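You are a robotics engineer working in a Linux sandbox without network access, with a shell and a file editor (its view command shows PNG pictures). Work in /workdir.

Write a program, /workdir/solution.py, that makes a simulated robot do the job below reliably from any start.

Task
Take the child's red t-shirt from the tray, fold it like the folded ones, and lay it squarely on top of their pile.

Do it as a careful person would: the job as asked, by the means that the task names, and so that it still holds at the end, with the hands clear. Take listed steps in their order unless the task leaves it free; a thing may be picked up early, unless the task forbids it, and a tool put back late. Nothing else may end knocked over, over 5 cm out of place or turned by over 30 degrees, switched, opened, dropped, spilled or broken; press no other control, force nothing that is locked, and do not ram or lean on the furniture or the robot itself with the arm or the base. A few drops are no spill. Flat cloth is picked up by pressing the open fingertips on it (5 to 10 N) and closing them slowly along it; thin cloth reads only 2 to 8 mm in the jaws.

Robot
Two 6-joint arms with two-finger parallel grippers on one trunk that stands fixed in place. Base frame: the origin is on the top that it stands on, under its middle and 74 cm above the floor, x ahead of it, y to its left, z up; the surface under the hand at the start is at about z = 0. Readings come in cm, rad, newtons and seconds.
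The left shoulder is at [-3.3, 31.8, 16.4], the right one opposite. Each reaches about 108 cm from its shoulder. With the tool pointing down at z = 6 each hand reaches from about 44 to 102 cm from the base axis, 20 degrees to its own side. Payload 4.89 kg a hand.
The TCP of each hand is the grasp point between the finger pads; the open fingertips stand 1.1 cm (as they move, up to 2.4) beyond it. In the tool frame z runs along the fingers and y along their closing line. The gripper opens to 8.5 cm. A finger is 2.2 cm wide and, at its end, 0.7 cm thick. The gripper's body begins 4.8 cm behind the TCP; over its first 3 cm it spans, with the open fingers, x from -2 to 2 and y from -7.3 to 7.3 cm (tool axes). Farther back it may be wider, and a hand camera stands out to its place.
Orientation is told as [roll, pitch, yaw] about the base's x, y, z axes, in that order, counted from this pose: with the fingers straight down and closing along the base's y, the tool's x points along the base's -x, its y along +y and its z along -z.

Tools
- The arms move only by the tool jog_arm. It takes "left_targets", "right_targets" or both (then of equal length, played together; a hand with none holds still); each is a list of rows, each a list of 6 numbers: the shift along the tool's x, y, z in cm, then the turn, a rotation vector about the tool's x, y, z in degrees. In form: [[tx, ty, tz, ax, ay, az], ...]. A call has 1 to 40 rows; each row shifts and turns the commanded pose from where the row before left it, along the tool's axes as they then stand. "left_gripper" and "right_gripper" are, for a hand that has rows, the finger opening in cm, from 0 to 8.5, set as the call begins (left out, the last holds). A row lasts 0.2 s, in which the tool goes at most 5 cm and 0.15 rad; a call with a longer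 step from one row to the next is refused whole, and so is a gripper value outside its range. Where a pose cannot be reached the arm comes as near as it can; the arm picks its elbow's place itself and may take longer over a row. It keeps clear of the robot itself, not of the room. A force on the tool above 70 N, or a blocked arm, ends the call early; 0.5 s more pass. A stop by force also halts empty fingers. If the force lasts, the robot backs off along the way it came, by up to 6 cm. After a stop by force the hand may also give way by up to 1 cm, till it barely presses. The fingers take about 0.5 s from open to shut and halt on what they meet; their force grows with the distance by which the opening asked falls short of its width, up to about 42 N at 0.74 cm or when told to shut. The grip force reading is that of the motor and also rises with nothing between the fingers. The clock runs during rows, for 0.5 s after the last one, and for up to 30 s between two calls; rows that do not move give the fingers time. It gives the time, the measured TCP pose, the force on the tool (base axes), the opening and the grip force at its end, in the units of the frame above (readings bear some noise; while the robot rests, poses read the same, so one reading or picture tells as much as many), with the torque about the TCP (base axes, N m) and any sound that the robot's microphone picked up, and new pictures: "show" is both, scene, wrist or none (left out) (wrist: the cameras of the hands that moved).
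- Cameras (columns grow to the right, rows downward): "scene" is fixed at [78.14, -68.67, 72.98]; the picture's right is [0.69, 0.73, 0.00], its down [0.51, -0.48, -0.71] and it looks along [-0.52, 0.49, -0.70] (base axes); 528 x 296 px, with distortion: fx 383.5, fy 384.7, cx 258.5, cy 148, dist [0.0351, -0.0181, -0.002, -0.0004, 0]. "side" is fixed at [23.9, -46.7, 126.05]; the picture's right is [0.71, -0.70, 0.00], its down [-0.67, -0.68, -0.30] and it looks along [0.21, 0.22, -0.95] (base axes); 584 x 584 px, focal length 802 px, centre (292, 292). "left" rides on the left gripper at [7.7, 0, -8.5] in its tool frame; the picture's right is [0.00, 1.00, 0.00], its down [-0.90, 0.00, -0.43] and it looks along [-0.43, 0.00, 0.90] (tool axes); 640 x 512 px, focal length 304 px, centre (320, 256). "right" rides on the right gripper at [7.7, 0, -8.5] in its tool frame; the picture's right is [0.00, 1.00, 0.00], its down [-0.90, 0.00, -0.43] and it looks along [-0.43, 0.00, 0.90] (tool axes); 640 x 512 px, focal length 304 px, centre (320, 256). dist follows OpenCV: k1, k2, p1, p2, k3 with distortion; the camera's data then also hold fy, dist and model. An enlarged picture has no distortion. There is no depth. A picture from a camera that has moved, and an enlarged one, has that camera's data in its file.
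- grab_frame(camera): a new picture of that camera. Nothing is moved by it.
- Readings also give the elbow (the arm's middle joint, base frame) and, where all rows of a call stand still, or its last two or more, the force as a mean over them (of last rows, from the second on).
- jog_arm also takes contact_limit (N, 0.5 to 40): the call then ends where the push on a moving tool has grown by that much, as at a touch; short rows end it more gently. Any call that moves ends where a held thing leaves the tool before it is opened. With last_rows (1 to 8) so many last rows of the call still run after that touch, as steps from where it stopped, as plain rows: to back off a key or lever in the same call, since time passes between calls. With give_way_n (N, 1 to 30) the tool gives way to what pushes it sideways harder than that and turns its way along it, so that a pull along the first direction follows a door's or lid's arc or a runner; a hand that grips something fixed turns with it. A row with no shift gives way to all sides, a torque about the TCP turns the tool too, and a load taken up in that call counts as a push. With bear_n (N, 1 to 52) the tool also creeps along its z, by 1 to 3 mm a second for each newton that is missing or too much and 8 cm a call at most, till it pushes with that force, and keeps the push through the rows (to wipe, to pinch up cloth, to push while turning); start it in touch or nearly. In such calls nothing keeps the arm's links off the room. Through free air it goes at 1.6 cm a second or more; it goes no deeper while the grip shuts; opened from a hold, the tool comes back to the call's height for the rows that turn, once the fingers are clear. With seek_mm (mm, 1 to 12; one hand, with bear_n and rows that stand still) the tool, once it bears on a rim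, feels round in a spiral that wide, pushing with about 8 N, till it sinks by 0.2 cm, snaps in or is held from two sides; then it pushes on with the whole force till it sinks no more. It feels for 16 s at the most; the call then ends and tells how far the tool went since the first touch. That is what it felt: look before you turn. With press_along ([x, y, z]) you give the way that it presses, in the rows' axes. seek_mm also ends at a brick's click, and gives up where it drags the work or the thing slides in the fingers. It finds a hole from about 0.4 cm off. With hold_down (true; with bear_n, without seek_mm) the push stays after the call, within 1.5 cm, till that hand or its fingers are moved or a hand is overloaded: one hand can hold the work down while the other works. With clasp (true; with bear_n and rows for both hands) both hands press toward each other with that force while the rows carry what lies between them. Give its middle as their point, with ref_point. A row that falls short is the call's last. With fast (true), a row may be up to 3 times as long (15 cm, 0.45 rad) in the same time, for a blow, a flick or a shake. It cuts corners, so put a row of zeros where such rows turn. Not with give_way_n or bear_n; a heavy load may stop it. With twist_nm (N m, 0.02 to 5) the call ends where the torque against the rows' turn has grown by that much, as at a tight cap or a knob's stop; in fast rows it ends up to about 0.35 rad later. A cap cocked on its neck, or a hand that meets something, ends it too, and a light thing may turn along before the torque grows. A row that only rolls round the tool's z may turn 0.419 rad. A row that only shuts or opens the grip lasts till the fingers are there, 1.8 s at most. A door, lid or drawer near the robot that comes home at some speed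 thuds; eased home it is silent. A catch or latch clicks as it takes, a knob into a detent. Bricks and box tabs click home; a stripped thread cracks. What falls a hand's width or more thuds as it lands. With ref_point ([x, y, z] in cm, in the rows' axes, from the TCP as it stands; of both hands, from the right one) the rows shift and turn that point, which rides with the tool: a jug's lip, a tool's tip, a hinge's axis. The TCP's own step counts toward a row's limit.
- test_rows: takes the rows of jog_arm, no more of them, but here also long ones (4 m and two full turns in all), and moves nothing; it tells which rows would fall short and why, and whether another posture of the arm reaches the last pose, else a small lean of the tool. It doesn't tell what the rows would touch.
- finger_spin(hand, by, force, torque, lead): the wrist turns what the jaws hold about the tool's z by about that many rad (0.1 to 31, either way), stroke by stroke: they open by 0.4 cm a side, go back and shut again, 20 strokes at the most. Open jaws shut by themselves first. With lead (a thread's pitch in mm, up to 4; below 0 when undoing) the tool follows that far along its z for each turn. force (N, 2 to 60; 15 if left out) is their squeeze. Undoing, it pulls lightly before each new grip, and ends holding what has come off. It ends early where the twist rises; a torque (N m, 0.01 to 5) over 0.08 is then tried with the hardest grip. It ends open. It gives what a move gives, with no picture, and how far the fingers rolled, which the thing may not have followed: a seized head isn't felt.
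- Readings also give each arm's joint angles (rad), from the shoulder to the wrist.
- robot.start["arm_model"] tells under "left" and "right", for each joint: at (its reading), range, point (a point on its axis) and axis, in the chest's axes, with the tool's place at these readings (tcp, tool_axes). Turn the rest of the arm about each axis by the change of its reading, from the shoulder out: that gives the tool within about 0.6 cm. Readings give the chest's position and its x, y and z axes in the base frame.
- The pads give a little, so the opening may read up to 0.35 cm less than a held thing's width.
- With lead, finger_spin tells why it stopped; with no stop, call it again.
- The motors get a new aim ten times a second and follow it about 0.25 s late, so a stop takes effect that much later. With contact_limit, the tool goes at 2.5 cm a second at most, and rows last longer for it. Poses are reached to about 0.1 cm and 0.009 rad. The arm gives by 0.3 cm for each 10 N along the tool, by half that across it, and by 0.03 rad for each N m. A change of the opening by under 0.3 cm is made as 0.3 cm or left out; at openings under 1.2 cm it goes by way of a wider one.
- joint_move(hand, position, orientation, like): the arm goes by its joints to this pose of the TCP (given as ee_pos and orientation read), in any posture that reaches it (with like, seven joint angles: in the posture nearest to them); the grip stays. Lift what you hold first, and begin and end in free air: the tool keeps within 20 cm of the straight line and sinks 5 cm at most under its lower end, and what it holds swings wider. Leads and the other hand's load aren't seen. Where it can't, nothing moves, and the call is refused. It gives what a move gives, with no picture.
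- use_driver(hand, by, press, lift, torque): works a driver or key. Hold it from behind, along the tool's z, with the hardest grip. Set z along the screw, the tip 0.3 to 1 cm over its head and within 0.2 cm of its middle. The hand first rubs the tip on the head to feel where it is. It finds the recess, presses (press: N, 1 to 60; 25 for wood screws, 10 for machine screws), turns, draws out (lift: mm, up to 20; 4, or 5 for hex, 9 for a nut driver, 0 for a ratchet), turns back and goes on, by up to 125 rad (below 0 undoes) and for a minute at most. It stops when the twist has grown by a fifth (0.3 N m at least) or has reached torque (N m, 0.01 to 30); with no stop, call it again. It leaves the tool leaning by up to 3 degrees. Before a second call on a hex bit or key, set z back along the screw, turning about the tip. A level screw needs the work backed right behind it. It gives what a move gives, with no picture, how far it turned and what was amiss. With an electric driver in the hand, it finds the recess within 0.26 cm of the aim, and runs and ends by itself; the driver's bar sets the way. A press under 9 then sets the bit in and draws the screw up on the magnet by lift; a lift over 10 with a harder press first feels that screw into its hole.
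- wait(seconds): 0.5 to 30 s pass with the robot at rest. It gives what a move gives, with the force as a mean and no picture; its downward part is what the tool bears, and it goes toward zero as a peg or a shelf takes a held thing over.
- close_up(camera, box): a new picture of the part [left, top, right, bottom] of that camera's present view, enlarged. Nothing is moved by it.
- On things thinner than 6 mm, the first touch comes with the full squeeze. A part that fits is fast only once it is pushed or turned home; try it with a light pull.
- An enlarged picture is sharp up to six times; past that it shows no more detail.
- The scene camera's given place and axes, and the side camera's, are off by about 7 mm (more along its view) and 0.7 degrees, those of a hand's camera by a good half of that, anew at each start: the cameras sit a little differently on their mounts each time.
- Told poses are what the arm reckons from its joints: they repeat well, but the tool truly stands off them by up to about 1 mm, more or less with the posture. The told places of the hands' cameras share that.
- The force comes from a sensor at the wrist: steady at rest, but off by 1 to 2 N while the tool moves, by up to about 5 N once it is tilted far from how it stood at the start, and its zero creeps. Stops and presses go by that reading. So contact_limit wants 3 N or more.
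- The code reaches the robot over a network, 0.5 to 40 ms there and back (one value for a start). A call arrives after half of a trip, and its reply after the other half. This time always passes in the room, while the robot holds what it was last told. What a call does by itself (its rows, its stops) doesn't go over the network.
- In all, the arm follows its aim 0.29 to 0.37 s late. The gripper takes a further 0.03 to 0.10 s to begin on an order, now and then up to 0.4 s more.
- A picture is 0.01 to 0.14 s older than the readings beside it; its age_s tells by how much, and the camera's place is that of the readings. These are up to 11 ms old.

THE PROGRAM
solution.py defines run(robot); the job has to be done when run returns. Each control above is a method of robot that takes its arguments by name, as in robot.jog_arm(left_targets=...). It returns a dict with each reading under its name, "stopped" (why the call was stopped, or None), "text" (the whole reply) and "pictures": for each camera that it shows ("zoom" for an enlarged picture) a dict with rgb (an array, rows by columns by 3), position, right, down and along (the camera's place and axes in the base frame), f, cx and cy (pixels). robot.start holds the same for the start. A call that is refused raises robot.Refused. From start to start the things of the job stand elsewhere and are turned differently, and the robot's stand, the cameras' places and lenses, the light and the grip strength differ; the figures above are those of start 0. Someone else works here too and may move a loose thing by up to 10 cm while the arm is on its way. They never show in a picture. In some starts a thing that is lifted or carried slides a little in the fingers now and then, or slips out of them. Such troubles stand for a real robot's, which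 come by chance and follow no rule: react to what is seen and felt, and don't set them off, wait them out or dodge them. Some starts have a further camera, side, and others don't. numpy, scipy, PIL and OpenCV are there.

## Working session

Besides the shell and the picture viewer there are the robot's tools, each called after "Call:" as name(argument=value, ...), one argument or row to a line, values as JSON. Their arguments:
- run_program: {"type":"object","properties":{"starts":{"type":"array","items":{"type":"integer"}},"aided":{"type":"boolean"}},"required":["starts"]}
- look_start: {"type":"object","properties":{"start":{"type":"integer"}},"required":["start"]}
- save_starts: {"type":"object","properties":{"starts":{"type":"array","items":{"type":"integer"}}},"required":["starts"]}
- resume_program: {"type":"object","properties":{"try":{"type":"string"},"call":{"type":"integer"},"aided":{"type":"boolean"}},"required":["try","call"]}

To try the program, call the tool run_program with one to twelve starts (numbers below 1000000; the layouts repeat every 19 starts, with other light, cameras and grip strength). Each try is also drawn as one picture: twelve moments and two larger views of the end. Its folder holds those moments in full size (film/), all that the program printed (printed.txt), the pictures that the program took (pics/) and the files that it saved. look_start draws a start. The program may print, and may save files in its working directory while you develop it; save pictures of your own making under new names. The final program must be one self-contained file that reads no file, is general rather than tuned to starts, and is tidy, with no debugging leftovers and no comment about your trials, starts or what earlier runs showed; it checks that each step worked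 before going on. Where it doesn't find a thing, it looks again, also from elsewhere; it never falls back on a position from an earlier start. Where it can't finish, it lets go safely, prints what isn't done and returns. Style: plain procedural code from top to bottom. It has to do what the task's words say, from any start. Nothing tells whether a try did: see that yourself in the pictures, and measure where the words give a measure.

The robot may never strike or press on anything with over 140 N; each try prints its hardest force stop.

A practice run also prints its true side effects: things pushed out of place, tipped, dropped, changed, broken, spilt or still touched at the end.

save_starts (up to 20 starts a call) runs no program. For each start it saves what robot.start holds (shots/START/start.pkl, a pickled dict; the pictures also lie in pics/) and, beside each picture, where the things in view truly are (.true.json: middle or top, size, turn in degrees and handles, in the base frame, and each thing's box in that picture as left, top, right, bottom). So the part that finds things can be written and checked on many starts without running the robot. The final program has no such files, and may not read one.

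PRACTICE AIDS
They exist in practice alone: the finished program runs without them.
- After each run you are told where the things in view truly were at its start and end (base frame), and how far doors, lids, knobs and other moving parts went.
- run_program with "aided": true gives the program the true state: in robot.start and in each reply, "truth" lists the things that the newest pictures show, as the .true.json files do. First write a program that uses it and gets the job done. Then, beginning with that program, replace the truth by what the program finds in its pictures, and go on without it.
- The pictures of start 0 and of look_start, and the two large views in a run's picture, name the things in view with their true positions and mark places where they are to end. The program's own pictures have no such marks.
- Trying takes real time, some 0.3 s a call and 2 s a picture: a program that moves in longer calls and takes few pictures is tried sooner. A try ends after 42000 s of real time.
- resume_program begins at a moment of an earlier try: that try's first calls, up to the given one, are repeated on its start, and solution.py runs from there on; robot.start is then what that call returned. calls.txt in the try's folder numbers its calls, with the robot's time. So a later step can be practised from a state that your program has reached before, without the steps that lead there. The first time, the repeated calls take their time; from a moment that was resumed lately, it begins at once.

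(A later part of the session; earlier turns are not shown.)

```bash
cd /workdir && cat dev/p2_look.py dev/p3_find.py
```

```text
# ---------------------------------------------------------------- looking

def camera_pose(tcp, axes):
    return tcp + axes @ CAMERA_PLACE, CAMERA_AXES @ np.swapaxes(axes, -1, -2)


def to_pixels(eye, axes, points):
    local = (points - eye[..., None, :]) @ np.swapaxes(axes, -1, -2)
    return FOCAL * local[..., :2] / np.maximum(local[..., 2:], 1e-3) + PICTURE_MIDDLE


def on_level(view, pixels, z):
    """Where the pixels' rays meet the level z."""
    rays = raised((pixels - PICTURE_MIDDLE) / FOCAL, 1) @ view["axes"]
    return view["eye"][:2] + rays[..., :2] * (view["eye"][2] - z) / np.maximum(-rays[..., 2:], 0.05)


def in_sight(hand, q, other_q, points):
    """Which of the points the hand's camera sees, past its fingers, the arms and the mast."""
    eye, axes = camera_pose(*tool_pose(hand, q))
    column, row = np.moveaxis(to_pixels(eye, axes, points), -1, 0)
    aside = np.abs(column - PICTURE_MIDDLE[0])
    seen = (aside < 315) & (row > 4) & ((row < 296) | (aside < 80) & (row < 440))
    rays = (*np.broadcast_arrays(eye[..., None, None, :], points[:, None, :]), np.zeros(1))
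    for starts, ends, radii in (pick(links(hand, q), slice(0, 6)), links(OTHER[hand], other_q), MAST):
        seen &= gap(rays, (starts[..., None, :, :], ends[..., None, :, :], radii)) > 0
    return seen


def shown(view, places, z=0.0):
    return in_sight(view["hand"], view["q"], view["other_q"], raised(places, z))


def sample(view, layer, places, z=0.0):
    """The values of one of the view's layers at these places."""
    pixels = to_pixels(view["eye"], view["axes"], raised(places, z))
    return ndimage.map_coordinates(view[layer], np.moveaxis(pixels[..., ::-1], -1, 0), order=1, mode="nearest")


def take_picture(hand):
    """A picture with its camera's place. Its hue is high on red, low on yellow and near 0 on wood or white."""
    picture = world["robot"].grab_frame(camera=hand)["pictures"][hand]
    red, green, blue = np.moveaxis(cv2.GaussianBlur(picture["rgb"].astype("f4"), (0, 0), 0.8) + 4, -1, 0)
    return {"hue": np.log(red * blue / green ** 2), "warmth": np.log(red / blue), "brown": red - blue,
            "light": np.log(red * green * blue) / 3, "eye": np.array(picture["position"], float),
            "axes": np.array([picture["right"], picture["down"], picture["along"]], float),
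            "hand": hand, "q": joints(hand), "other_q": joints(OTHER[hand])}


def look(places, avoid=(), heights=(46, 54, 62)):
    """Take a picture of these places from as straight above as can be, and not from the places to avoid."""
    middle = (places.min(0) + places.max(0)) / 2
    offsets = [radius * direction(angle) for radius in (9, 18, 30, 45) for angle in np.arange(8) * np.pi / 4]
    eyes = np.array([raised(middle + offset, z) for offset in [0] + offsets for z in heights])
    aims = unit(raised(middle, 0) - eyes)
    slants = Rotation.from_rotvec(np.cross(-UP, aims) / np.sinc(np.arccos(-aims[:, 2:]) / np.pi)).as_matrix()
    rolls = leaning(np.arange(16) * np.pi / 8, 0.2, 0, 0)
    axes = (slants[:, None] @ rolls).reshape(-1, 3, 3)
    eyes = eyes.repeat(len(rolls), 0)
    slant_cost = 14 * (length(eyes[:, :2] - middle) / eyes[:, 2]) ** 2 + 0.03 * eyes[:, 2]
    slant_cost += sum(20 * (length(eyes - eye) < 14) for eye in avoid)
    choices = []
    for hand in HANDS:
        q = joints_for(hand, eyes - axes @ CAMERA_PLACE, axes)
        for other_q in (joints(OTHER[hand]), PARKED):
            cost = slant_cost + crowding(clearance(hand, q, other_q)) + 0.8 * np.abs(q - joints(hand)).max(1)
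            cost += 0.8 * np.abs(other_q - joints(OTHER[hand])).max()
            fit = np.flatnonzero(cost < 100)
            cost = cost[fit] + 60 * (~in_sight(hand, q[fit], other_q, raised(places, 0))).mean(1)
            choices += [(cost[k], hand, q[fit[k]], other_q) for k in np.argsort(cost)[:1]]
    if not choices:
        raise Setback("no camera can be brought to look")
    _, hand, q, other_q = min(choices, key=lambda choice: choice[0])
    travel(OTHER[hand], other_q)
    travel(hand, q)
    return take_picture(hand)


def disc(middle, radius):
    """Some places that stand for a round patch."""
    return middle + np.concatenate([share * radius * direction(np.arange(count) * 2 * np.pi / count)
                                    for share, count in ((0, 1), (0.55, 7), (1, 16))])


# ---------------------------------------------------------------- finding the table, the tray and the pile

def frame(middle, along, size=(0.0, 0.0)):
    """A level frame or box. Its first coordinate runs along, its second one to the left of that."""
    along = unit(np.asarray(along, float))
    return {"middle": np.asarray(middle, float), "along": along, "axes": np.array([along, leftward(along)]),
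            "size": np.asarray(size, float)}


def to_frame(box, places):
    return (places - box["middle"]) @ box["axes"].T


def from_frame(box, local):
    return box["middle"] + np.asarray(local, float) @ box["axes"]


def depth_in(box, places):
    """How far the places are inside the box; below 0 outside it."""
    return (box["size"] / 2 - np.abs(to_frame(box, places))).min(-1)


def turned(box, toward):
    """The same box, with the one of its four directions that points most nearly this way as its first."""
    quarters = int(np.rint(wrap(heading(toward) - heading(box["along"])) / (np.pi / 2)))
    return frame(box["middle"], direction(heading(box["along"]) + quarters * np.pi / 2), np.roll(box["size"], quarters))


def square(middle, half, cell):
    """A square grid of places."""
    marks = np.arange(-half, half + cell / 2, cell)
    return middle + np.stack(np.meshgrid(marks, marks, indexing="ij"), -1)


def fit_box(places, scores, seed, cell):
    """The rectangle round the seed in which the scores of the places have the greatest sum."""
    jitter = np.random.default_rng(0).uniform(-0.5, 0.5, (scores.size, 2))
    cells, scores = (places.reshape(-1, 2) - seed) / cell + jitter, scores.ravel()
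    zero = int(length(cells).max()) + 2
    best = -np.inf, None
    for angle in np.radians(np.arange(90)):
        box = frame(seed, direction(angle))
        bins = (cells @ box["axes"].T + zero).astype(int)
        bounds = np.full((2, 2), zero) + [-(zero // 8), zero // 8]
        for axis in (0, 1, 0, 1):
            between = (bins[:, 1 - axis] > bounds[1 - axis, 0]) & (bins[:, 1 - axis] <= bounds[1 - axis, 1])
            total = np.cumsum(np.bincount(bins[between, axis], scores[between], 2 * zero))
            bounds[axis] = total[:zero].argmin(), zero + total[zero:].argmax()
        gain = total[bounds[1, 1]] - total[bounds[1, 0]]
        if gain > best[0]:
            edges = (bounds + 1 - zero) * cell
            best = gain, frame(from_frame(box, edges.mean(1)), box["along"], edges[:, 1] - edges[:, 0])
    return best[1]


def find_table(views):
    """The table's top: the rectangle that is as brown as the wood on which the robot stands."""
    places = square(0, 110, 1.0).reshape(-1, 2)
    stand = (np.abs(places[:, 0] - 6) < 16) & (np.abs(places[:, 1]) < 34)
    brown = np.full(len(places), -np.inf)
    for view in views:
        seen = shown(view, places) & (length(places - view["eye"][:2]) < 85)
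        if (seen & stand).sum() > 100:
            values = sample(view, "brown", places)
            brown[seen] = np.maximum(brown, values / np.median(values[seen & stand]))[seen]
    known = np.isfinite(brown)
    if not known.any():
        raise Setback("the table is not to be seen")
    divide = (1 + np.percentile(brown[known], 20)) / 2
    return fit_box(places, np.where(known, np.clip(5 * (brown - divide), -1, 1), -0.02), np.zeros(2), 1.0)


def find_patch(views, sign, z):
    """The middle of the largest red (sign 1) or yellow (sign -1) patch on the table; else None."""
    places = square(0, 110, 1.0)
    on_table = depth_in(world["table"], places) > 0
    best = 60, None
    for view in views:
        mask = on_table & (sign * sample(view, "hue", places, z) > 0.27)
        mask[mask] = shown(view, places[mask], z)
        labels, count = ndimage.label(ndimage.binary_opening(mask, iterations=2))
        for label in range(1, count + 1):
            if (labels == label).sum() > best[0]:
                best = (labels == label).sum(), places[labels == label].mean(0)
    return best[1]


def find_tray(view, seed):
    """The tray's rim: the box round the seed that is paler than the wood next to it; else None."""
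    places = square(seed, 30, 0.5)
    known = depth_in(world["table"], places) > 0
    known[known] = shown(view, places[known], TRAY_RIM)
    tan = sample(view, "warmth", places, TRAY_RIM) - 0.2 * sample(view, "light", places, TRAY_RIM)
    red, away = sample(view, "hue", places, TRAY_RIM) > 0.15, length(places - seed)
    inner, outer = tan[known & ~red & (away < 12)], tan[known & ~red & (away > 22)]
    if min(len(inner), len(outer)) < 100 or np.median(outer) - np.median(inner) < 0.08:
        return None
    tan = np.where(red & (away < 15), np.median(inner), np.where(known, tan, np.median(outer)))
    return fit_box(places, ndimage.gaussian_filter(tan, 7) - tan - 0.01, seed, 0.5)


def seams(view, places, z):
    """How strongly fine dark lines show at the places of a grid with cells of 0.2 cm."""
    light = sample(view, "light", places, z)
    return ndimage.gaussian_filter(ndimage.grey_closing(light, size=7) - light, 1)


def find_pile(view, z):
    """The top shirt of the pile, pointing from its collar to its folded end; None if it is not in sight."""
    seed = find_patch([view], -1, z)
    if seed is None:
        return None
    places = square(seed, 20, 0.25)
    hue = sample(view, "hue", places, z)
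    divide = (np.median(hue[length(places - seed) < 6]) + np.median(hue[length(places - seed) > 17])) / 2
    box = fit_box(places, np.clip(12 * (divide - hue), -1, 1), seed, 0.25)
    if not shown(view, from_frame(box, square(0, 0.5, 0.25).reshape(-1, 2) * box["size"]), z).all():
        return None
    ends = [turned(box, direction(heading(box["along"]) + quarter * np.pi / 2)) for quarter in range(4)]
    return max(ends, key=lambda end: seams(view, from_frame(
        end, square([4.6 - end["size"][0] / 2, 0], 3.2, 0.2)), z).mean())
```

```bash
cd /workdir && cat dev/p4_plan.py; cat /tmp/t6.py; cat dev/mock.py; cat dev/data.py
```

```text
# ---------------------------------------------------------------- planning

def map_reach(hand):
    """What it costs the hand, in leaning and crowding, to have its fingertips at each place and level."""
    tips = np.stack([raised(square(0, REACH_HALF, REACH_CELL), z) for z in REACH_LEVELS], 2)
    costs = np.full(tips.shape[:-1], 60.0)
    for notches, bearing in [(0, 0)] + list(itertools.product(range(1, 6), np.arange(12) * np.pi / 6)):
        axes = leaning(bearing, 0, notches * NOTCH, 0)
        lean_cost = np.where(tips[..., 2] < 5, 2 if notches < 3 else 4, 0.5) * notches ** 2
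        q = joints_for(hand, tips - FINGERTIP * axes[:, 2], axes) * [1, 1, 1, 1, 1, 0]
        open_cells = np.isfinite(q).all(-1) & (lean_cost < costs)
        cost = lean_cost[open_cells] + crowding(clearance(hand, q[open_cells], PARKED))
        costs[open_cells] = np.minimum(costs[open_cells], cost)
    return costs


def reach_cost(hand, tips):
    cells = (tips - [-REACH_HALF, -REACH_HALF, REACH_LEVELS[0]]) / [REACH_CELL, REACH_CELL, np.diff(REACH_LEVELS)[0]]
    return ndimage.map_coordinates(world["reach"][hand], np.moveaxis(cells, -1, 0), order=1, mode="nearest")


def level_line(first, second):
    """The line between two places on the table, as a capsule."""
    first, second = np.broadcast_arrays(raised(first[..., None, :2], 0), raised(second[..., None, :2], 0.01))
    return first, second, np.zeros(1)


def tangle_cost(left, right):
    """What it costs that the arms come near each other, or cross, with the hands at these places."""
    return 0.08 * np.clip(20 - gap(level_line(SHOULDER["left"], left), level_line(SHOULDER["right"], right)), 0, None) ** 2


def snag_cost(first, second, margin=8):
    """What it costs that cloth hanging between two places comes near the mast or an arm's foot."""
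    feet = np.array([[0, 0, 0], *(SHOULDER[hand] * [1, 1, 0] for hand in HANDS)])
    room = gap(level_line(first, second), (feet, feet - [[9, 0, 0], [1, 0, 0], [1, 0, 0]], np.array([2, 8, 8])))
    return 0.1 * np.clip(margin - room, 0, None) ** 2 + 100 * (room < 0)


def free_depth(places):
    """How far the places are inside the bare part of the table."""
    depths = [depth_in(world["table"], places), -depth_in(world["pile"], places) - BOARD_MARGIN, length(places) - 7]
    depths += [length(places - SHOULDER[hand][:2]) - 9 for hand in HANDS]
    if world["tray"]:
        depths.append(-depth_in(world["tray"], places))
    return np.min(depths, 0)


def stroke_lines(kind, span, sense):
    """The ways of the two hands' fingertips through a stroke. Sense 1 has the left hand on the stroke's left."""
    run, drop = STROKES[kind]["run"], STROKES[kind]["drop"]
    corners = np.array([(-run, 1, CARRY_HEIGHT), (-run, 1, drop), (-1.5, 1, 2), (0, 1, 1)])
    line = subdivide(corners, np.ceil(length(np.diff(corners, axis=0)) / 4.5))
    return np.array([line * [1, side * span / 2, 1] for side in (sense, -sense)])


def best_sites(kind, span, sense):
    """Frames in which a stroke could end, each with its cost, the best first."""
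    stroke, lines = STROKES[kind], stroke_lines(kind, span, sense)
    middles = square(0, REACH_HALF, 2.0).reshape(-1, 2)
    middles = middles[free_depth(middles) > 0]
    alongs = np.tile(direction(np.radians(np.arange(0, 360, 5))), (len(middles), 1))
    middles, cost = middles.repeat(72, 0), np.zeros(len(alongs))

    def placed(along, left, z=0.5):
        return raised(middles + along * alongs + left * leftward(alongs), z)

    for (along, left), side in itertools.product(stroke["body"], (1, -1)):
        depth = free_depth(placed(along, side * left)[:, :2])
        cost += 0.04 * np.clip(5 - depth, 0, None) ** 2 + 2 * np.clip(1 - depth, 0, None) ** 2
        middles, alongs, cost = middles[cost < 60], alongs[cost < 60], cost[cost < 60]
    for left, right in np.moveaxis(lines, 1, 0)[::-3]:
        left, right = placed(*left), placed(*right)
        cost += 0.5 * (reach_cost("left", left) + reach_cost("right", right) + snag_cost(left, right))
        cost += tangle_cost(left, right)
        middles, alongs, cost = middles[cost < 60], alongs[cost < 60], cost[cost < 60]
    for (along, left), side in itertools.product(stroke["sleeves"], (1, -1)):
        cost += 0.12 * np.clip(3 - free_depth(placed(along, side * left)[:, :2]), 0, None) ** 2
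    for (along, left), side in itertools.product(stroke["either"], (1, -1)):
        cost += np.minimum(*(reach_cost(hand, placed(along, side * left)) for hand in HANDS))
    for along, left in stroke["both"]:
        left, right = placed(along, sense * left), placed(along, -sense * left)
        cost += reach_cost("left", left) + reach_cost("right", right) + tangle_cost(left, right)
        cost += sum(0.5 * np.clip(4 - free_depth(grip[:, :2]), 0, None) ** 2 for grip in (left, right))
    sites = []
    while len(sites) < stroke["choices"] and cost.size and cost.min() < 80:
        best = cost.argmin()
        sites.append((cost[best], frame(middles[best], alongs[best])))
        cost[length(middles - middles[best]) + 25 * length(alongs - alongs[best]) < 7] = np.inf
    return sites


def arcs(hand, start, end, count):
    """The hand's best curved ways between two places of its fingertips, with their costs."""
    share = np.linspace(0, 1, count)[:, None]
    bends = square(0, 42, 7).reshape(-1, 1, 2)
    ways = (1 - share) * start[:2] + share * end[:2] + 2 * share * (1 - share) * bends
    ways = raised(ways, np.interp(np.arange(count), [0, min(7, count - 1)], [start[2], end[2]]))
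    costs = 0.4 * reach_cost(hand, ways).sum(1) + 0.002 * length(bends[:, 0]) ** 2
    best = np.argsort(costs)[:20]
    return ways[best], costs[best]


def carry_route(starts, ends, span):
    """The ways of both hands that carry the shirt between them, and their cost."""
    count = max(int(length(ends - starts).max() / 3.8) + 3, 8)
    (left, left_cost), (right, right_cost) = (arcs(*task, count) for task in zip(HANDS, starts, ends))
    left, right = np.broadcast_arrays(left[:, None], right)
    costs = snag_cost(left, right) + 0.3 * tangle_cost(left, right) + np.clip(length(left - right) - span, 0, None) ** 2
    costs = costs.sum(-1) + left_cost[:, None] + right_cost
    best = np.unravel_index(costs.argmin(), costs.shape)
    return np.array([left[best], right[best]]), costs[best] + 0.1 * count


def postures(hand, tips, closings, aheads, stiffness):
    """The joint angles and their costs for every orientation of the tool at every place of a path.

    The orientations are a grid: jaws this way round or that, and notches of leaning across and along
    the closing line and of twist. Each place has a stiffness against each of the three kinds of notch.
    """
    flip, side, ahead, twist = np.meshgrid([1, -1], np.arange(-5, 6), np.arange(-5, 6), np.arange(-6, 7), indexing="ij")
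    for tip, closing, wanted, stiff in zip(tips, closings, aheads, stiffness):
        axes = leaning(closing + (flip < 0) * np.pi, side * NOTCH, flip * wanted + ahead * NOTCH, twist * NOTCH)
        q = joints_for(hand, tip - FINGERTIP * axes[..., 2], axes)
        cost = stiff[0] * side ** 2.0 + stiff[1] * ahead ** 2 + stiff[2] * twist ** 2
        usable = (cost < 30) & (np.abs(q[..., 5]) < 2.85) & np.isfinite(q).all(-1)
        cost[usable] += crowding(clearance(hand, q[usable]))
        yield q, np.where(usable & (cost < 100), cost, np.inf)


def cheapest_way(hand, grid, other_way):
    """The cheapest sequence of postures in which the orientation changes by a notch at most, and its cost."""
    totals, toll = [], 0.3
    for (q, cost), other_q in zip(grid, other_way):
        before = totals[-1] if totals else np.zeros(cost.shape)
        for axis in (1, 2, 3):
            before = np.minimum(before, ndimage.minimum_filter1d(before, 3, axis, mode="nearest") + toll)
        total = before + cost
        usable = np.isfinite(total)
        if not usable.any():
            return np.inf, None
        if other_q is not None:
            arm = pick(links(hand, q[usable]), slice(2, None))
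            total[usable] += crowding(gap(arm, links(OTHER[hand], other_q)) - KEEP_OFF)
        totals.append(total)
    cells = np.moveaxis(np.indices(totals[0].shape), 0, -1)
    tolls, way = 0, []
    for total, (q, _) in zip(totals[::-1], grid[::-1]):
        cell = np.unravel_index((total + tolls).argmin(), total.shape)
        way.insert(0, q[cell])
        steps = np.abs(cells - cell)
        tolls = np.where((steps.max(-1) > 1) | (steps[..., 0] > 0), np.inf, toll * steps.sum(-1))
    return totals[-1].min(), np.array(way)


def plan(paths):
    """The cost and the joint angles for the hands along their paths; None if there are none. An idle arm is parked."""
    grids = {hand: list(postures(hand, *path)) for hand, path in paths.items()}
    ways = {hand: itertools.repeat(None if hand in paths else PARKED) for hand in HANDS}
    costs = {}
    for hand in list(paths) * len(paths):
        costs[hand], ways[hand] = cheapest_way(hand, grids[hand], ways[OTHER[hand]])
        if ways[hand] is None:
            return np.inf, None
    for hand in paths:
        other_way = ways[OTHER[hand]] if OTHER[hand] in paths else PARKED
        if clearance(hand, ways[hand], other_way).min() < 0 or np.abs(np.diff(ways[hand], axis=0)).max() > 1.2:
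            return np.inf, None
    return sum(costs.values()), {hand: ways[hand] for hand in paths}


def stiffness_along(count, air, end):
    """Stiff at the pinch, where both fingertips must touch, and as given in the air and at the end."""
    stiffness = np.tile(np.array(air, float), (count, 1))
    stiffness[:PINCH + 2] = [0.3, 0.5, 0.3]
    stiffness[PINCH - 1:PINCH + 1] = [3.5, 99, 4]
    stiffness[-3:] = end
    return stiffness


def pass_options(kind, grips, span, senses, sites):
    """The ways of both hands' fingertips from the grips through a stroke, with cost and site, the best first."""
    heights = APPROACH + (4.5, 9, 13.5)
    lifts = np.array([raised(np.tile(grip, (len(heights), 1)), heights) for grip in grips])
    options = []
    for sense, starts in itertools.product(senses, (lifts, lifts[::-1])):
        lines = stroke_lines(kind, span, sense)
        pinch_cost = tangle_cost(*starts[:, 0]) + sum(reach_cost(*task)[PINCH] for task in zip(HANDS, starts))
        for cost, site in sites[sense] if pinch_cost < 60 else ():
            strokes = raised(from_frame(site, lines[..., :2]), lines[..., 2])
            route, route_cost = carry_route(starts[:, -1], strokes[:, 0], span)
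            if pinch_cost + route_cost < 80:
                tips = np.concatenate([starts, route[:, 1:-1], strokes], 1)
                options.append((cost + pinch_cost + route_cost, tips, dict(site, sense=sense, kind=kind)))
    return sorted(options, key=lambda option: option[0])


def relay_options(kind, grips, span, senses, sites):
    """Ways to put the shirt down where the hands can exchange its ends and go on to the best sites."""
    relays = {sense: best_sites("relay", span, sense) for sense in (1, -1)}
    options = []
    for cost, tips, site in pass_options("relay", grips, span, (1, -1), relays):
        onward = pass_options(kind, tips[:, -1, :2], span, senses, {sense: sites[sense][:1] for sense in senses})
        options += [(cost + option[0], tips, site) for option in onward[:1]]
    return sorted(options, key=lambda option: option[0])


def plan_pass(kind, grips, span, senses):
    """Joint angles for both hands to pinch the grips, carry the shirt and lay it down, and the site.

    Where the mast stands between the shirt and all good sites, the plan is for a relay instead.
    """
    sites = {sense: best_sites(kind, span, sense) for sense in senses}
    for source in (pass_options, relay_options):
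        plans = []
        for rough_cost, tips, site in source(kind, grips, span, senses, sites)[:8]:
            count = tips.shape[1]
            closings = np.unwrap(heading(tips[0] - tips[1])) + (0 if kind == "hem" else np.pi / 2)
            stiffness = stiffness_along(count, [0.08, 0.08, 0.02], [0.4, 0.4, 0.6 if kind == "hem" else 0.03])
            cost, ways = plan({hand: (way, closings, np.zeros(count), stiffness) for hand, way in zip(HANDS, tips)})
            print("   option", round(rough_cost, 1), site["kind"], site["sense"], site["middle"], round(np.degrees(heading(site["along"]))), "dp", round(cost, 1))  # DEV
            plans += [(rough_cost + 0.5 * cost, ways, site)] if ways else []
            if cost < 6 or len(plans) == 3:
                break
        if plans:
            return min(plans, key=lambda choice: choice[0])[1:]
    raise Setback("the hands have no way to spread the shirt from where it lies")


def plan_alone(paths):
    """Joint angles for the hand, and the one of these paths, that suit best; the hand that is out is preferred."""
    choices = []
    for hand, path in itertools.product(HANDS, paths):
        path = path(hand)
        if reach_cost(hand, path[0]).max() < 55:
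            cost, ways = plan({hand: path})
            choices += [(cost + 3 * np.allclose(joints(hand), PARKED, atol=0.05), ways)] if ways else []
    print("   alone", [(list(ways), round(cost, 1)) for cost, ways in choices])  # DEV
    if not choices:
        raise Setback("neither hand has a way for the next move")
    return min(choices, key=lambda choice: choice[0])[1]


def plan_fold(grip, goal, end_height):
    """Joint angles for one hand to pinch the grip and take it over to the goal in an arch, leaning back."""
    reach = length(goal - grip)
    angles = np.linspace(0, np.pi, max(8, int(reach / 3)))[1:]
    shares = (1 - np.cos(angles)) / 2
    arch = raised(grip + shares[:, None] * (goal - grip), 0.3 + (end_height - 0.3) * shares + 0.41 * reach * np.sin(angles))
    tips = np.concatenate([raised(np.tile(grip, (PINCH + 1, 1)), APPROACH), arch])
    aheads = np.r_[np.zeros(PINCH + 1), -np.radians(35) * angles / np.pi]
    path = tips, np.full(len(tips), heading(goal - grip)), aheads, stiffness_along(len(tips), [0.6, 0.2, 1.5], [1, 0.5, 3])
    return plan_alone([lambda hand: path])


def lay_line(pile):
    """The way of the fingertips that lays a hanging bundle on the pile, collar first, and the tool's lean."""
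    corners = np.array([(-20, 24, 0), (-18.5, 20, 0), (-3, 4.5, -0.17), (0, 2, -0.35)])
    back, height, lean = subdivide(corners, [1, 5, 1]).T
    along = back + pile["size"][0] / 2 - BUNDLE_LEAD
    return raised(from_frame(pile, np.outer(along, [1, 0])), pile["top"] + height), lean


def plan_carry(bundle, pile):
    """Joint angles for one hand to pinch the bundle's fold, let it hang, turn it and lay it on the pile."""
    lay, lean = lay_line(pile)
    peel = np.array([(0, z + 0.8) for z in APPROACH] + [(2.5, 5), (5, 9), (8.5, 13), (12, 17), (14, 21), (15, 25),
                                                        (15, lay[0, 2])])
    lift = raised(from_frame(bundle, np.outer(bundle["size"][0] / 2 - BUNDLE_INSET - peel[:, 0], [1, 0])), peel[:, 1])
    first = heading(-bundle["along"])
    shortest = wrap(heading(pile["along"]) - first)

    def path(hand, turn):
        count = int(max(length(lay[0] - lift[-1]) / 3.8, abs(turn) / 0.2)) + 3
        ways, costs = arcs(hand, lift[-1], lay[0], count)
        route = ways[(costs + snag_cost(ways, ways, 14).sum(1)).argmin()]
        tips = np.concatenate([lift, route[1:-1], lay])
        closings = first + turn * np.clip((np.arange(len(tips)) - len(lift) + 1) / (count - 1), 0, 1)
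        stiffness = stiffness_along(len(tips), [0.4, 0.15, 0.1], [1.5, 0.3, 99])
        stiffness[-len(lay):, 2] = 99
        return tips, closings, np.r_[np.zeros(len(tips) - len(lay)), lean], stiffness

    return plan_alone([functools.partial(path, turn=turn) for turn in (shortest, shortest - np.copysign(2 * np.pi, shortest))])
import sys,time,io,contextlib; sys.path.insert(0,'/workdir/dev')
from data import *
from mock import Mock
W=pickle.load(open('/workdir/dev/worlds.pkl','rb'))
reach={h:S.map_reach(h) for h in S.HANDS}; pickle.dump(reach,open('/workdir/dev/reach.pkl','wb'))
def q(f,*a):
    b=io.StringIO()
    with contextlib.redirect_stdout(b):
        try: r=f(*a)
        except S.Setback as e: r=None; print('FAIL')
    return r,b.getvalue().replace('np.float64','').replace('   option','').replace('   alone','').replace("'",'').replace('[','').replace(']','').replace('(','').replace(')','').replace(',','').replace('left ','L').replace('right ','R').replace('\n',';')
def folds(site):
    o=[]
    for s in(1,-1):
        for a,b,h in(((-30,20),(-30,-2),1.8),((-.7,15.3),(-2.2,3),1.2)):
            o.append(q(S.plan_fold,S.from_frame(site,[a[0],s*a[1]]),S.from_frame(site,[b[0],s*b[1]]),h)[1])
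    o.append(q(S.plan_fold,S.from_frame(site,[-.5,0]),S.from_frame(site,[-34,0]),2.4)[1])
    B=S.frame(S.from_frame(site,[-29.7,0]),site['along'],(25,18)); o.append(' carry'+q(S.plan_carry,B,S.world['pile'])[1]); print('     ',*o)
for lay in map(int,sys.argv[1:]):
    m=Mock(S,lay); S.world.update(W[lay],reach=reach); P=S.world['pile']; P['size']=P['size']+[1.8,.9]; P['top']=5
    t=truth(lay)['wash tray']; F=S.frame(t['centre'][:2],S.direction(np.radians(t['yaw']-97)))
    g=S.from_frame(F,[(6.3,-7.5),(-5.7,8.5)]); t=time.time()
    r,x=q(S.plan_pass,'sleeves',g,42,(1,-1)); print('layout',lay,x)
    if r and r[1]['kind']=='relay': r,x=q(S.plan_pass,'sleeves',S.from_frame(r[1],[(0,21),(0,-21)]),42,(1,-1)); print('  ',x)
    if not r: continue
    r,x=q(S.plan_pass,'hem',S.from_frame(r[1],[(-28,15),(-28,-15)]),30.5,(1,-1)); print('  ',x)
    if not r: continue
    folds(r[1])
    r,x=q(S.plan_pass,'hem',S.from_frame(r[1],[(0,15),(0,-15)]),30.5,(-r[1]['sense'],)); print('  ',x)
    if r: folds(r[1])
"""Kinematic stand-in for the robot, to test planning offline."""
import pickle,numpy as np
from scipy.spatial.transform import Rotation as Rot
class Mock:
    class Refused(Exception): pass
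    def __init__(s,S,layout):
        s.S=S; s.start=pickle.load(open(f'/workdir/shots/{layout}/start.pkl','rb')); s.r=dict(s.start); s.log=[]; s.worst=99
        S.world.clear(); S.world.update(robot=s,reading=s.start)
        s.P={h:S.pose(h) for h in S.HANDS}; s.q={h:S.joints_for(h,*s.P[h]) for h in S.HANDS}
    def jog_arm(s,**k):
        S=s.S; r=dict(s.r); n=max(len(k.get(h+'_targets',[])) for h in S.HANDS); assert 1<=n<=40
        for i in range(n):
            for h in S.HANDS:
                if h+'_targets' in k:
                    row=np.array(k[h+'_targets'][i]); p,R=s.P[h]; assert np.linalg.norm(row[:3])<=5 and np.linalg.norm(np.radians(row[3:]))<=.15
                    s.P[h]=(p+R@row[:3],R@Rot.from_rotvec(np.radians(row[3:])).as_matrix()); q=S.joints_for(h,*s.P[h])
                    if not np.abs(q-s.q[h]).max()<.6: print('MOCK jump',h,s.q[h].round(2),q.round(2))
                    s.q[h]=q
            c=min(S.clearance(h,s.q[h],s.q[S.OTHER[h]]) for h in S.HANDS); s.worst=min(s.worst,c)
            if c<-.5: print('MOCK clearance',round(float(c),1),[s.P[h][0].round() for h in S.HANDS])
            s.log.append({h:s.q[h] for h in S.HANDS})
        for h in S.HANDS:
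            r[h+'_ee_pos']=s.P[h][0].tolist(); r[h+'_orientation']=Rot.from_matrix(s.P[h][1]@S.TOOL_DOWN).as_euler('xyz').tolist(); r[h+'_joint angles']=np.insert(s.q[h],2,0).tolist()
            if h+'_gripper' in k: r[h+'_opening']=max(k[h+'_gripper'],.3)
        r['time_s']=round(r['time_s']+.2*n+.5,1); r['stopped']=None; r['text']=''; s.r=r; return r
    def grab_frame(s,camera):
        eye,ax=s.S.camera_pose(*s.P[camera])
        return {'pictures':{camera:dict(rgb=np.zeros((512,640,3),'u1'),position=eye,right=ax[0],down=ax[1],along=ax[2])}}
import sys,pickle,glob,json,numpy as np,cv2
sys.path[:0]=['/workdir','/workdir/dev']
import solution as S
def views(lay):
    vs=pickle.load(open(glob.glob(f'/workdir/runs/01[45]_start{380+lay}/views.pkl')[0],'rb'))
    for v in vs:
        for k in('hue','warmth','light'): v[k]=v[k].astype('f4')
        im=rgb(v).astype('f4'); v['brown']=im[...,2]-im[...,0]
    return vs
def truth(lay):
    o={}
    for f in glob.glob(f'/workdir/shots/{lay}/pics/*.true.json')+glob.glob(f'/workdir/runs/005_start{lay}/pics/*.true.json'):
        for t in json.load(open(f))['things']:
            n=t['name']+(' low' if t['name']=='folded t-shirt' and t['centre'][2]<3 else ''); o[n]=t
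    return o
def rgb(v):
    h,w,l=v['hue'],v['warmth'],v['light']; g=l-h/3; r=l+h/6+w/2; b=l+h/6-w/2
    return np.clip(np.exp(np.dstack([b,g,r]))-4,0,255).astype('u1')
def ortho(v,P,z=0):
    return cv2.remap(rgb(v),S.to_pixels(v['eye'],v['axes'],S.raised(P,z)).astype('f4'),None,cv2.INTER_CUBIC)
def patch(c,ang,half,sc):
    t=half-np.arange(int(2*half*sc))/sc; e=S.direction(ang); return c+t[:,None,None]*e+t[None,:,None]*S.leftward(e)
def sheet(ims,cols):
    ims=list(ims)
    while len(ims)%cols: ims.append(0*ims[0])
    cv2.imwrite('/tmp/m.png',np.vstack([np.hstack(ims[i:i+cols]) for i in range(0,len(ims),cols)]))
def label(im,s): cv2.putText(im,str(s),(3,14),0,.5,(0,0,0),3); cv2.putText(im,str(s),(3,14),0,.5,(0,255,0),1); return im
```

```bash
cd /workdir && cat dev/lib1.py && cat dev/x_gather.py
```

```text
from lib0 import *
from scipy.spatial import cKDTree
H=['left','right']
def ground(pic,uv,z):
    uv=np.asarray(uv,float); ray=np.array(pic['along'])+np.outer((uv[:,0]-pic['cx'])/pic['f'],pic['right'])+np.outer((uv[:,1]-pic['cy'])/pic['f'],pic['down'])
    c=np.array(pic['position']); return (c+ray*((z-c[2])/ray[:,2])[:,None])[:,:2]
def biggest(m):
    m=cv2.morphologyEx(m.astype('u1'),cv2.MORPH_OPEN,np.ones((3,3))); cs,_=cv2.findContours(m,cv2.RETR_EXTERNAL,cv2.CHAIN_APPROX_NONE)
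    return max(cs,key=cv2.contourArea)[:,0]
def red(pic):
    r,g,b=cv2.GaussianBlur(pic['rgb'].astype('f4'),(0,0),.8).transpose(2,0,1); return (r>1.45*g)&(g<1.3*b+4)&(r>60)
def yellow(pic):
    r,g,b=cv2.GaussianBlur(pic['rgb'].astype('f4'),(0,0),.8).transpose(2,0,1); return (g>2.1*b)&(r<1.5*g)&(r>60)
def view(xy,height=56,h='left',yaw=0):
    R=down(yaw,14); c=np.r_[xy[0],xy[1],height]
    go(**{h:(c-R@np.array([7.7,0,-8.5]),R)},grip=8.5); return grab(h)
def see(xy=(42,0),z=.5,**k):
    p=view(xy,**k); return ground(p,biggest(red(p)),z)
class Fr:
    def __init__(s,o,ev): s.o=np.array(o,float); s.ev=np.array(ev,float)/np.linalg.norm(ev); s.eu=np.array([s.ev[1],-s.ev[0]])
    def uv(s,P): return np.stack([(P-s.o)@s.eu,(P-s.o)@s.ev],-1)
    def xy(s,u,v,z=0): return np.r_[s.o+u*s.eu+v*s.ev,z]
    def d(s,u,v): return np.r_[u*s.eu+v*s.ev,0]
def flatframe(P,ev):
    F=Fr(P.mean(0),ev)
    for _ in range(3):
        q=F.uv(P); v0,v1=q[:,1].min(),q[:,1].max(); m=(q[:,1]>v0+21)&(q[:,1]<v1-4); mid=q[m,0].mean()
        a=np.mean([np.polyfit(q[k,1],q[k,0],1) for k in (m&(q[:,0]>mid),m&(q[:,0]<mid))],0)
        F=Fr(F.xy(np.polyval(a,v0),v0)[:2],F.d(a[0],1)[:2])
    return F
def track(F,ref,P):
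    T=cKDTree(P)
    for it in range(40):
        W=F.o+ref[:,:1]*F.eu+ref[:,1:]*F.ev; d,i=T.query(W); k=d<=np.percentile(d,85)
        a,b=W[k],P[i[k]]; A,B=a-a.mean(0),b-b.mean(0); t=np.arctan2((A[:,0]*B[:,1]-A[:,1]*B[:,0]).sum(),(A*B).sum())
        M=np.array([[np.cos(t),-np.sin(t)],[np.sin(t),np.cos(t)]]); F=Fr(M@(F.o-a.mean(0))+b.mean(0),M@F.ev)
    return F
def widths(F,P,vs=(3,8,14,20,26,32,38)):
    q=F.uv(P); o=[]
    for v in vs:
        k=abs(q[:,1]-v)<.6
        if k.any(): o.append('%d:%.1f/%.1f'%(v,q[k,0].min(),q[k,0].max()))
    print('   ',*o,'v %.1f %.1f'%(q[:,1].min(),q[:,1].max()),'o',F.o.round(1),round(np.degrees(np.arctan2(*F.ev[::-1])),1),flush=True)
def tipat(p,R,h): return (np.array(p)+h*UP-2.4*R[:,2],R)
def pinch3(opening=4.,force=6,**at):
    hs=list(at)
    go(**{h:[tipat(p,R,9),tipat(p,R,.4)] for h,(p,R) in at.items()},grip=opening,step=4)
    still(hs,2,bear_n=force); still(hs,1,0,bear_n=force)
    o=[S['r'][h+'_opening'] for h in hs]; print('pinch',S['r']['time_s'],o,[S['r'][h+'_finger_force'] for h in hs],[pose(h)[0][2] for h in hs]); return min(o)>.05
def over(hs,picks,places,Rs,tilt=35,rise=.4,hend=1.2,opening=4,n=7,back=3,adapt=False):
    if not pinch3(opening,**{h:(p,R) for h,p,R in zip(hs,picks,Rs)}): release(hs,opening,8); return False
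    W={}
    for h,p,q,R in zip(hs,picks,places,Rs):
        d=(q-p)*[1,1,0]; L=np.linalg.norm(d); W[h]=[]
        if adapt: d=d/L*(L+2*(1.8-6.5*min(S['r'][h+'_opening'],.5)))
        for k in range(1,n+1):
            t=(1-np.cos(np.pi*k/n))/2; Q=lean(R,-d,tilt*k/n)
            W[h].append(tipat(p*[1,1,0]+d*t,Q,.3+(hend-.3)*t+rise*L*np.sin(np.pi*k/n)))
    go(**W,step=3); print('  end',[S['r'][h+'_force'] for h in hs]); release(hs,2.5,3,back+2); return True
def spread2(B=(48.3,-31.3),yb=60,wmax=21,A=(58.5,-47.8),ya=-75):
    t=thing('tray'); a=t['yaw']-81; w=21; x0,x1=23,53
    def T(x,y,z=.5): return np.r_[t['centre'][:2],0]+Rot.from_euler('z',a,degrees=True).apply([x-54.5,y+38.9,z])
    go(left=((45,-10,25),down(a+30)),right=((55,-50,25),down(a)))
    pinch3(right=(T(*A),down(a+ya,15)),left=(T(*B),down(a+yb,12)))
    go(left=[((42,-15,32),down(60)),((x0+6,w-1,44),down(60)),((x0,w,42),None)],right=[((48,-42,32),down(-60)),((x0+6,1-w,44),down(-60)),((x0,-w,42),None)],step=4.5)
    if wmax>w: go(left=((x0,wmax,42),None),right=((x0,-wmax,42),None),step=1); say(*H)
    go(left=[((x0,w,34),None),((x1,w,4),None),((x1,20.5,3.2),None)],right=[((x0,-w,34),None),((x1,-w,4),None),((x1,-20.5,3.2),None)],step=3.5)
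    release(H)
def park(): go(right=((36,-46,34),down(0)))
def hempass(P):
    F=Fr(P.mean(0),(-1,0)); q=F.uv(P); pk=[]
    for s in (1,-1):
        c=q[np.argmax(s*q[:,0]*.6+q[:,1])]; pk.append(F.xy(c[0]-s*1.2,c[1]-1.8))
    if pk[0][1]<pk[1][1]: pk=pk[::-1]
    d=pk[0]-pk[1]; w=np.linalg.norm(d)/2+.3; R=across(d); print('hem w',w)
    go(left=(pk[0]+25*UP,R),right=(pk[1]+25*UP,R))
    pinch3(left=(pk[0],R),right=(pk[1],R))
    go(**{h:[((x,k*w-2.5,z),down()) for x,z in ((36,25),(58,46),(58,40),(24,4),(22,3))] for h,k in (('left',1),('right',-1))},step=4)
    print([S['r'][h+'_force'] for h in H]); release(H)
def variant():
    import fcntl
    with open('/workdir/dev/counter','a+') as f:
        fcntl.flock(f,fcntl.LOCK_EX); f.seek(0); n=len(f.read()); f.write('x')
    return n
def point(q,s,what):
    if what=='hem':
        c=q[np.argmax(s*q[:,0]+q[:,1])]; k=(abs(q[:,1]-c[1]+2.5)<.5)&(s*q[:,0]>0); return np.array([q[k,0].mean()-s*.9,c[1]-2.5])
    k=q[q[:,1]<21]; c=k[np.argmax(s*k[:,0])]; n=k[np.linalg.norm(k-c,axis=1)<4.5].mean(0); return c+(n-c)/np.linalg.norm(n-c)*1.8
def sides(P,ufs=10.4,ufh=9.8):
    F=flatframe(P,(-1,0)); widths(F,P); flat=F.uv(P)
    for s,what in [(1,'sl'),(1,'hem'),(-1,'sl'),(-1,'hem')]:
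        q=F.uv(P); a=point(q,s,what); m=point(flat,s,what); uf=ufs+(.7 if s<0 else 0)
        if what=='hem':
            uf=ufh; c=flat[np.argmax(s*flat[:,0]+flat[:,1])]; m=np.array([m[0],m[1]-1.5])
        print(s,what,a.round(1),m.round(1)); R=across(F.d(1,0))
        go(left=(F.xy(*a,16),R))
        over(['left'],[F.xy(*a)],[F.xy(s*2*uf-m[0],m[1])],[R],hend=1.2 if what=='hem' else 1.8,adapt=what!='hem')
        P=see(); F=track(F,q[s*q[:,0]<3],P); widths(F,P)
    return F,P

def quiet():
    import sys; sys.stdout=open('log.txt','w',buffering=1)
def carry(F,P,c,e,op=6,inset=2,tl=45,two=False,drag=3,beyond=3.0):
    q=F.uv(P); vb=q[(abs(q[:,0])<3)&(q[:,1]>12),1].mean(); um=q[(q[:,1]>vb-8)&(q[:,1]<vb-2),0]; um=(um.min()+um.max())/2
    t=-F.d(0,1); end=c+e*(11.3-beyond); n=np.cross(UP,e); s=np.sign(F.eu[1]); W={}; at={}
    for h,k in ((('left',1),('right',-1)) if two else (('left',0),)):
        R=across(t,60*k if two else -60); Q=across(e,60*k if two else -60)
        if two: R=lean(R,-k*s*F.d(1,0),22); Q=lean(Q,-k*n,22)
        p=F.xy(um+k*s*5.5,vb-inset,.8); at[h]=(p,R); x=end+k*5.5*n
        W[h]=[tipat(p+t*3,R,9),tipat(p+t*10,R,19),tipat(p+t*16,R,25),tipat(p+t*16,R,31),tipat(x-e*(22+drag),Q,26),tipat(x-e*(20+drag),Q,21.5),tipat(x-e*drag,lean(Q,-e,tl),3.5),tipat(x,lean(Q,-e,tl),2)]
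    go(**{h:(p+[0,0,22]+(np.array([0,8 if h=='left' else -8,0]) if two else 0),R) for h,(p,R) in at.items()}); pinch3(op,**at)
    go(**{h:w[:5] for h,w in W.items()},step=3); grab('side')
    go(**{h:w[5:] for h,w in W.items()},step=3); print('  end',S['r']['left_force'])
    release(list(W),3,2,5)
    if two: go(left=(pose('left')[0]+[0,0,15],None),right=(pose('right')[0]+[0,-10,15],None)); park()
    pic=view(c[:2],45); G=Fr((c-e*11.45)[:2],e[:2]); widths(G,ground(pic,biggest(red(pic)),6),(3,7,11,15,19)); print(shirt()); say()

def rect(P,ev):
    """frame at the middle of the far (ev) edge of a bundle"""
    c,wh,a=cv2.minAreaRect(P.astype('f4')); b=np.degrees(np.arctan2(ev[1],ev[0])); a=np.radians((a-b+45)%90-45+b); F=Fr(c,(np.cos(a),np.sin(a))); q=F.uv(P)
    vb=q[(abs(q[:,0])<3)&(q[:,1]>0),1].mean(); u=q[(q[:,1]>vb-8)&(q[:,1]<vb-2),0]
    return Fr(F.xy((u.min()+u.max())/2,vb)[:2],F.ev)
def slide(G,o,ev,force=4):
    T=Fr(o,ev); R=across(G.d(1,0)); p=G.xy(0,-10); q=T.xy(0,-10)
    turn=np.arctan2(np.cross(G.d(0,1),T.d(0,1))[2],G.ev@T.ev)
    go(left=[tipat(p,R,12),tipat(p,R,1.8)],grip=8.3); still(['left'],3,bear_n=force); z=pose('left')[0][2]
    go(left=(q+z*UP,Rot.from_rotvec(UP*turn).as_matrix()@R),step=2.5,bear_n=force); say('left')
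    go(left=(pose('left')[0]+10*UP,None))
def result(c,e):
    pic=view(c[:2],45); G=Fr((c-e*11.45)[:2],e[:2]); widths(G,ground(pic,biggest(red(pic)),6),(3,7,11,15,19)); print(shirt()); say()
def haul(G,c,e,op,inset,lift,tl=30,beyond=3):
    R=across(G.d(0,1),-60); Q=across(e,-60); p=G.xy(0,-inset,.8); end=c+e*(11.3-beyond)
    go(left=(p+20*UP,R)); pinch3(op,left=(p,R)); front=(c-e*12)*[1,1,0]
    go(left=[tipat(p*[1,1,0]+e,R,lift*.7),tipat(front,Q,lift)],step=2); grab('right')
    go(left=[tipat(c+e*2,lean(Q,-e,tl/2),min(lift-5,4.5)),tipat(end,lean(Q,-e,tl),2)],step=2); grab('right'); print('  end',S['r']['left_force'])
    release(['left'],3,2,5); result(c,e)
def hang(G,c,e,op,inset,tl,force=6,beyond=3.5,long=20):
    R=across(G.d(0,1),-60); Q=across(e,-60); p=G.xy(0,-inset,.8); end=c+e*(11.3-beyond); t=-G.d(0,1)
    go(left=(p+20*UP,R)); pinch3(op,force,left=(p,R))
    go(left=[tipat(p+t*5,R,8),tipat(p+t*12,R,16),tipat(p+t*15,R,long+2),tipat(p+t*15,R,29),tipat(end-e*long,Q,24)],step=2.5); grab('right')
    go(left=[tipat(end-e*(long-1.5),Q,long),tipat(end-e*3,lean(Q,-e,tl/2),4.5),tipat(end,lean(Q,-e,tl),2)],step=2.5); grab('right'); print('  end',S['r']['left_force'])
    release(['left'],3.5,3,4); result(c,e)


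def run(robot):
    import sys, pickle, time
    sys.stdout = open('log.txt', 'w', buffering=1)
    world.update(robot=robot, reading=robot.start)
    views = []
    def keep(name, v):
        t = world["reading"]["time_s"]
        print(name, v["hand"], v["eye"].round(), v["axes"][2].round(2), t, round(time.process_time(), 1))
        views.append(dict(v, name=name, **{k: v[k].astype('f2') for k in ("hue", "warmth", "light")}))
        pickle.dump(views, open('views.pkl', 'wb'))
        return v
    def blob(test, z):
        best = (0, None)
        for v in views:
            m = (test(v["hue"]) & (v["light"] > 4.3)).astype('u1')
            m = cv2.morphologyEx(m, cv2.MORPH_OPEN, np.ones((5, 5)))
            for c in cv2.findContours(m, cv2.RETR_EXTERNAL, cv2.CHAIN_APPROX_NONE)[0]:
                P = on_level(v, c[:, 0], z); a = cv2.contourArea(P.astype('f4'))
                if best[0] < a < 900 and length(P.mean(0)) < 80: best = (a, P.mean(0))
        return best[1] if best[0] > 150 else None
    for m in ((42, -32), (42, 32)):
        keep('survey', look(disc(np.array(m), 34)))
    if blob(lambda h: h < -.25, 5) is None or np.linalg.norm(blob(lambda h: h < -.25, 5)-[0,42])<40 and blob(lambda h: h < -.25, 5)[0]<10:
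        for m in ((-36, 36), (-30, -10)):
            keep('survey', look(disc(np.array(m), 34)))
    c = blob(lambda h: h < -.25, 5); print(c)
    v = keep('pile', look(disc(c, 20)))
    keep('pile2', look(disc(c, 20), [v["eye"]]))
    c = blob(lambda h: h > .3, 2); print(c)
    keep('heap', look(disc(c, 20)))
```

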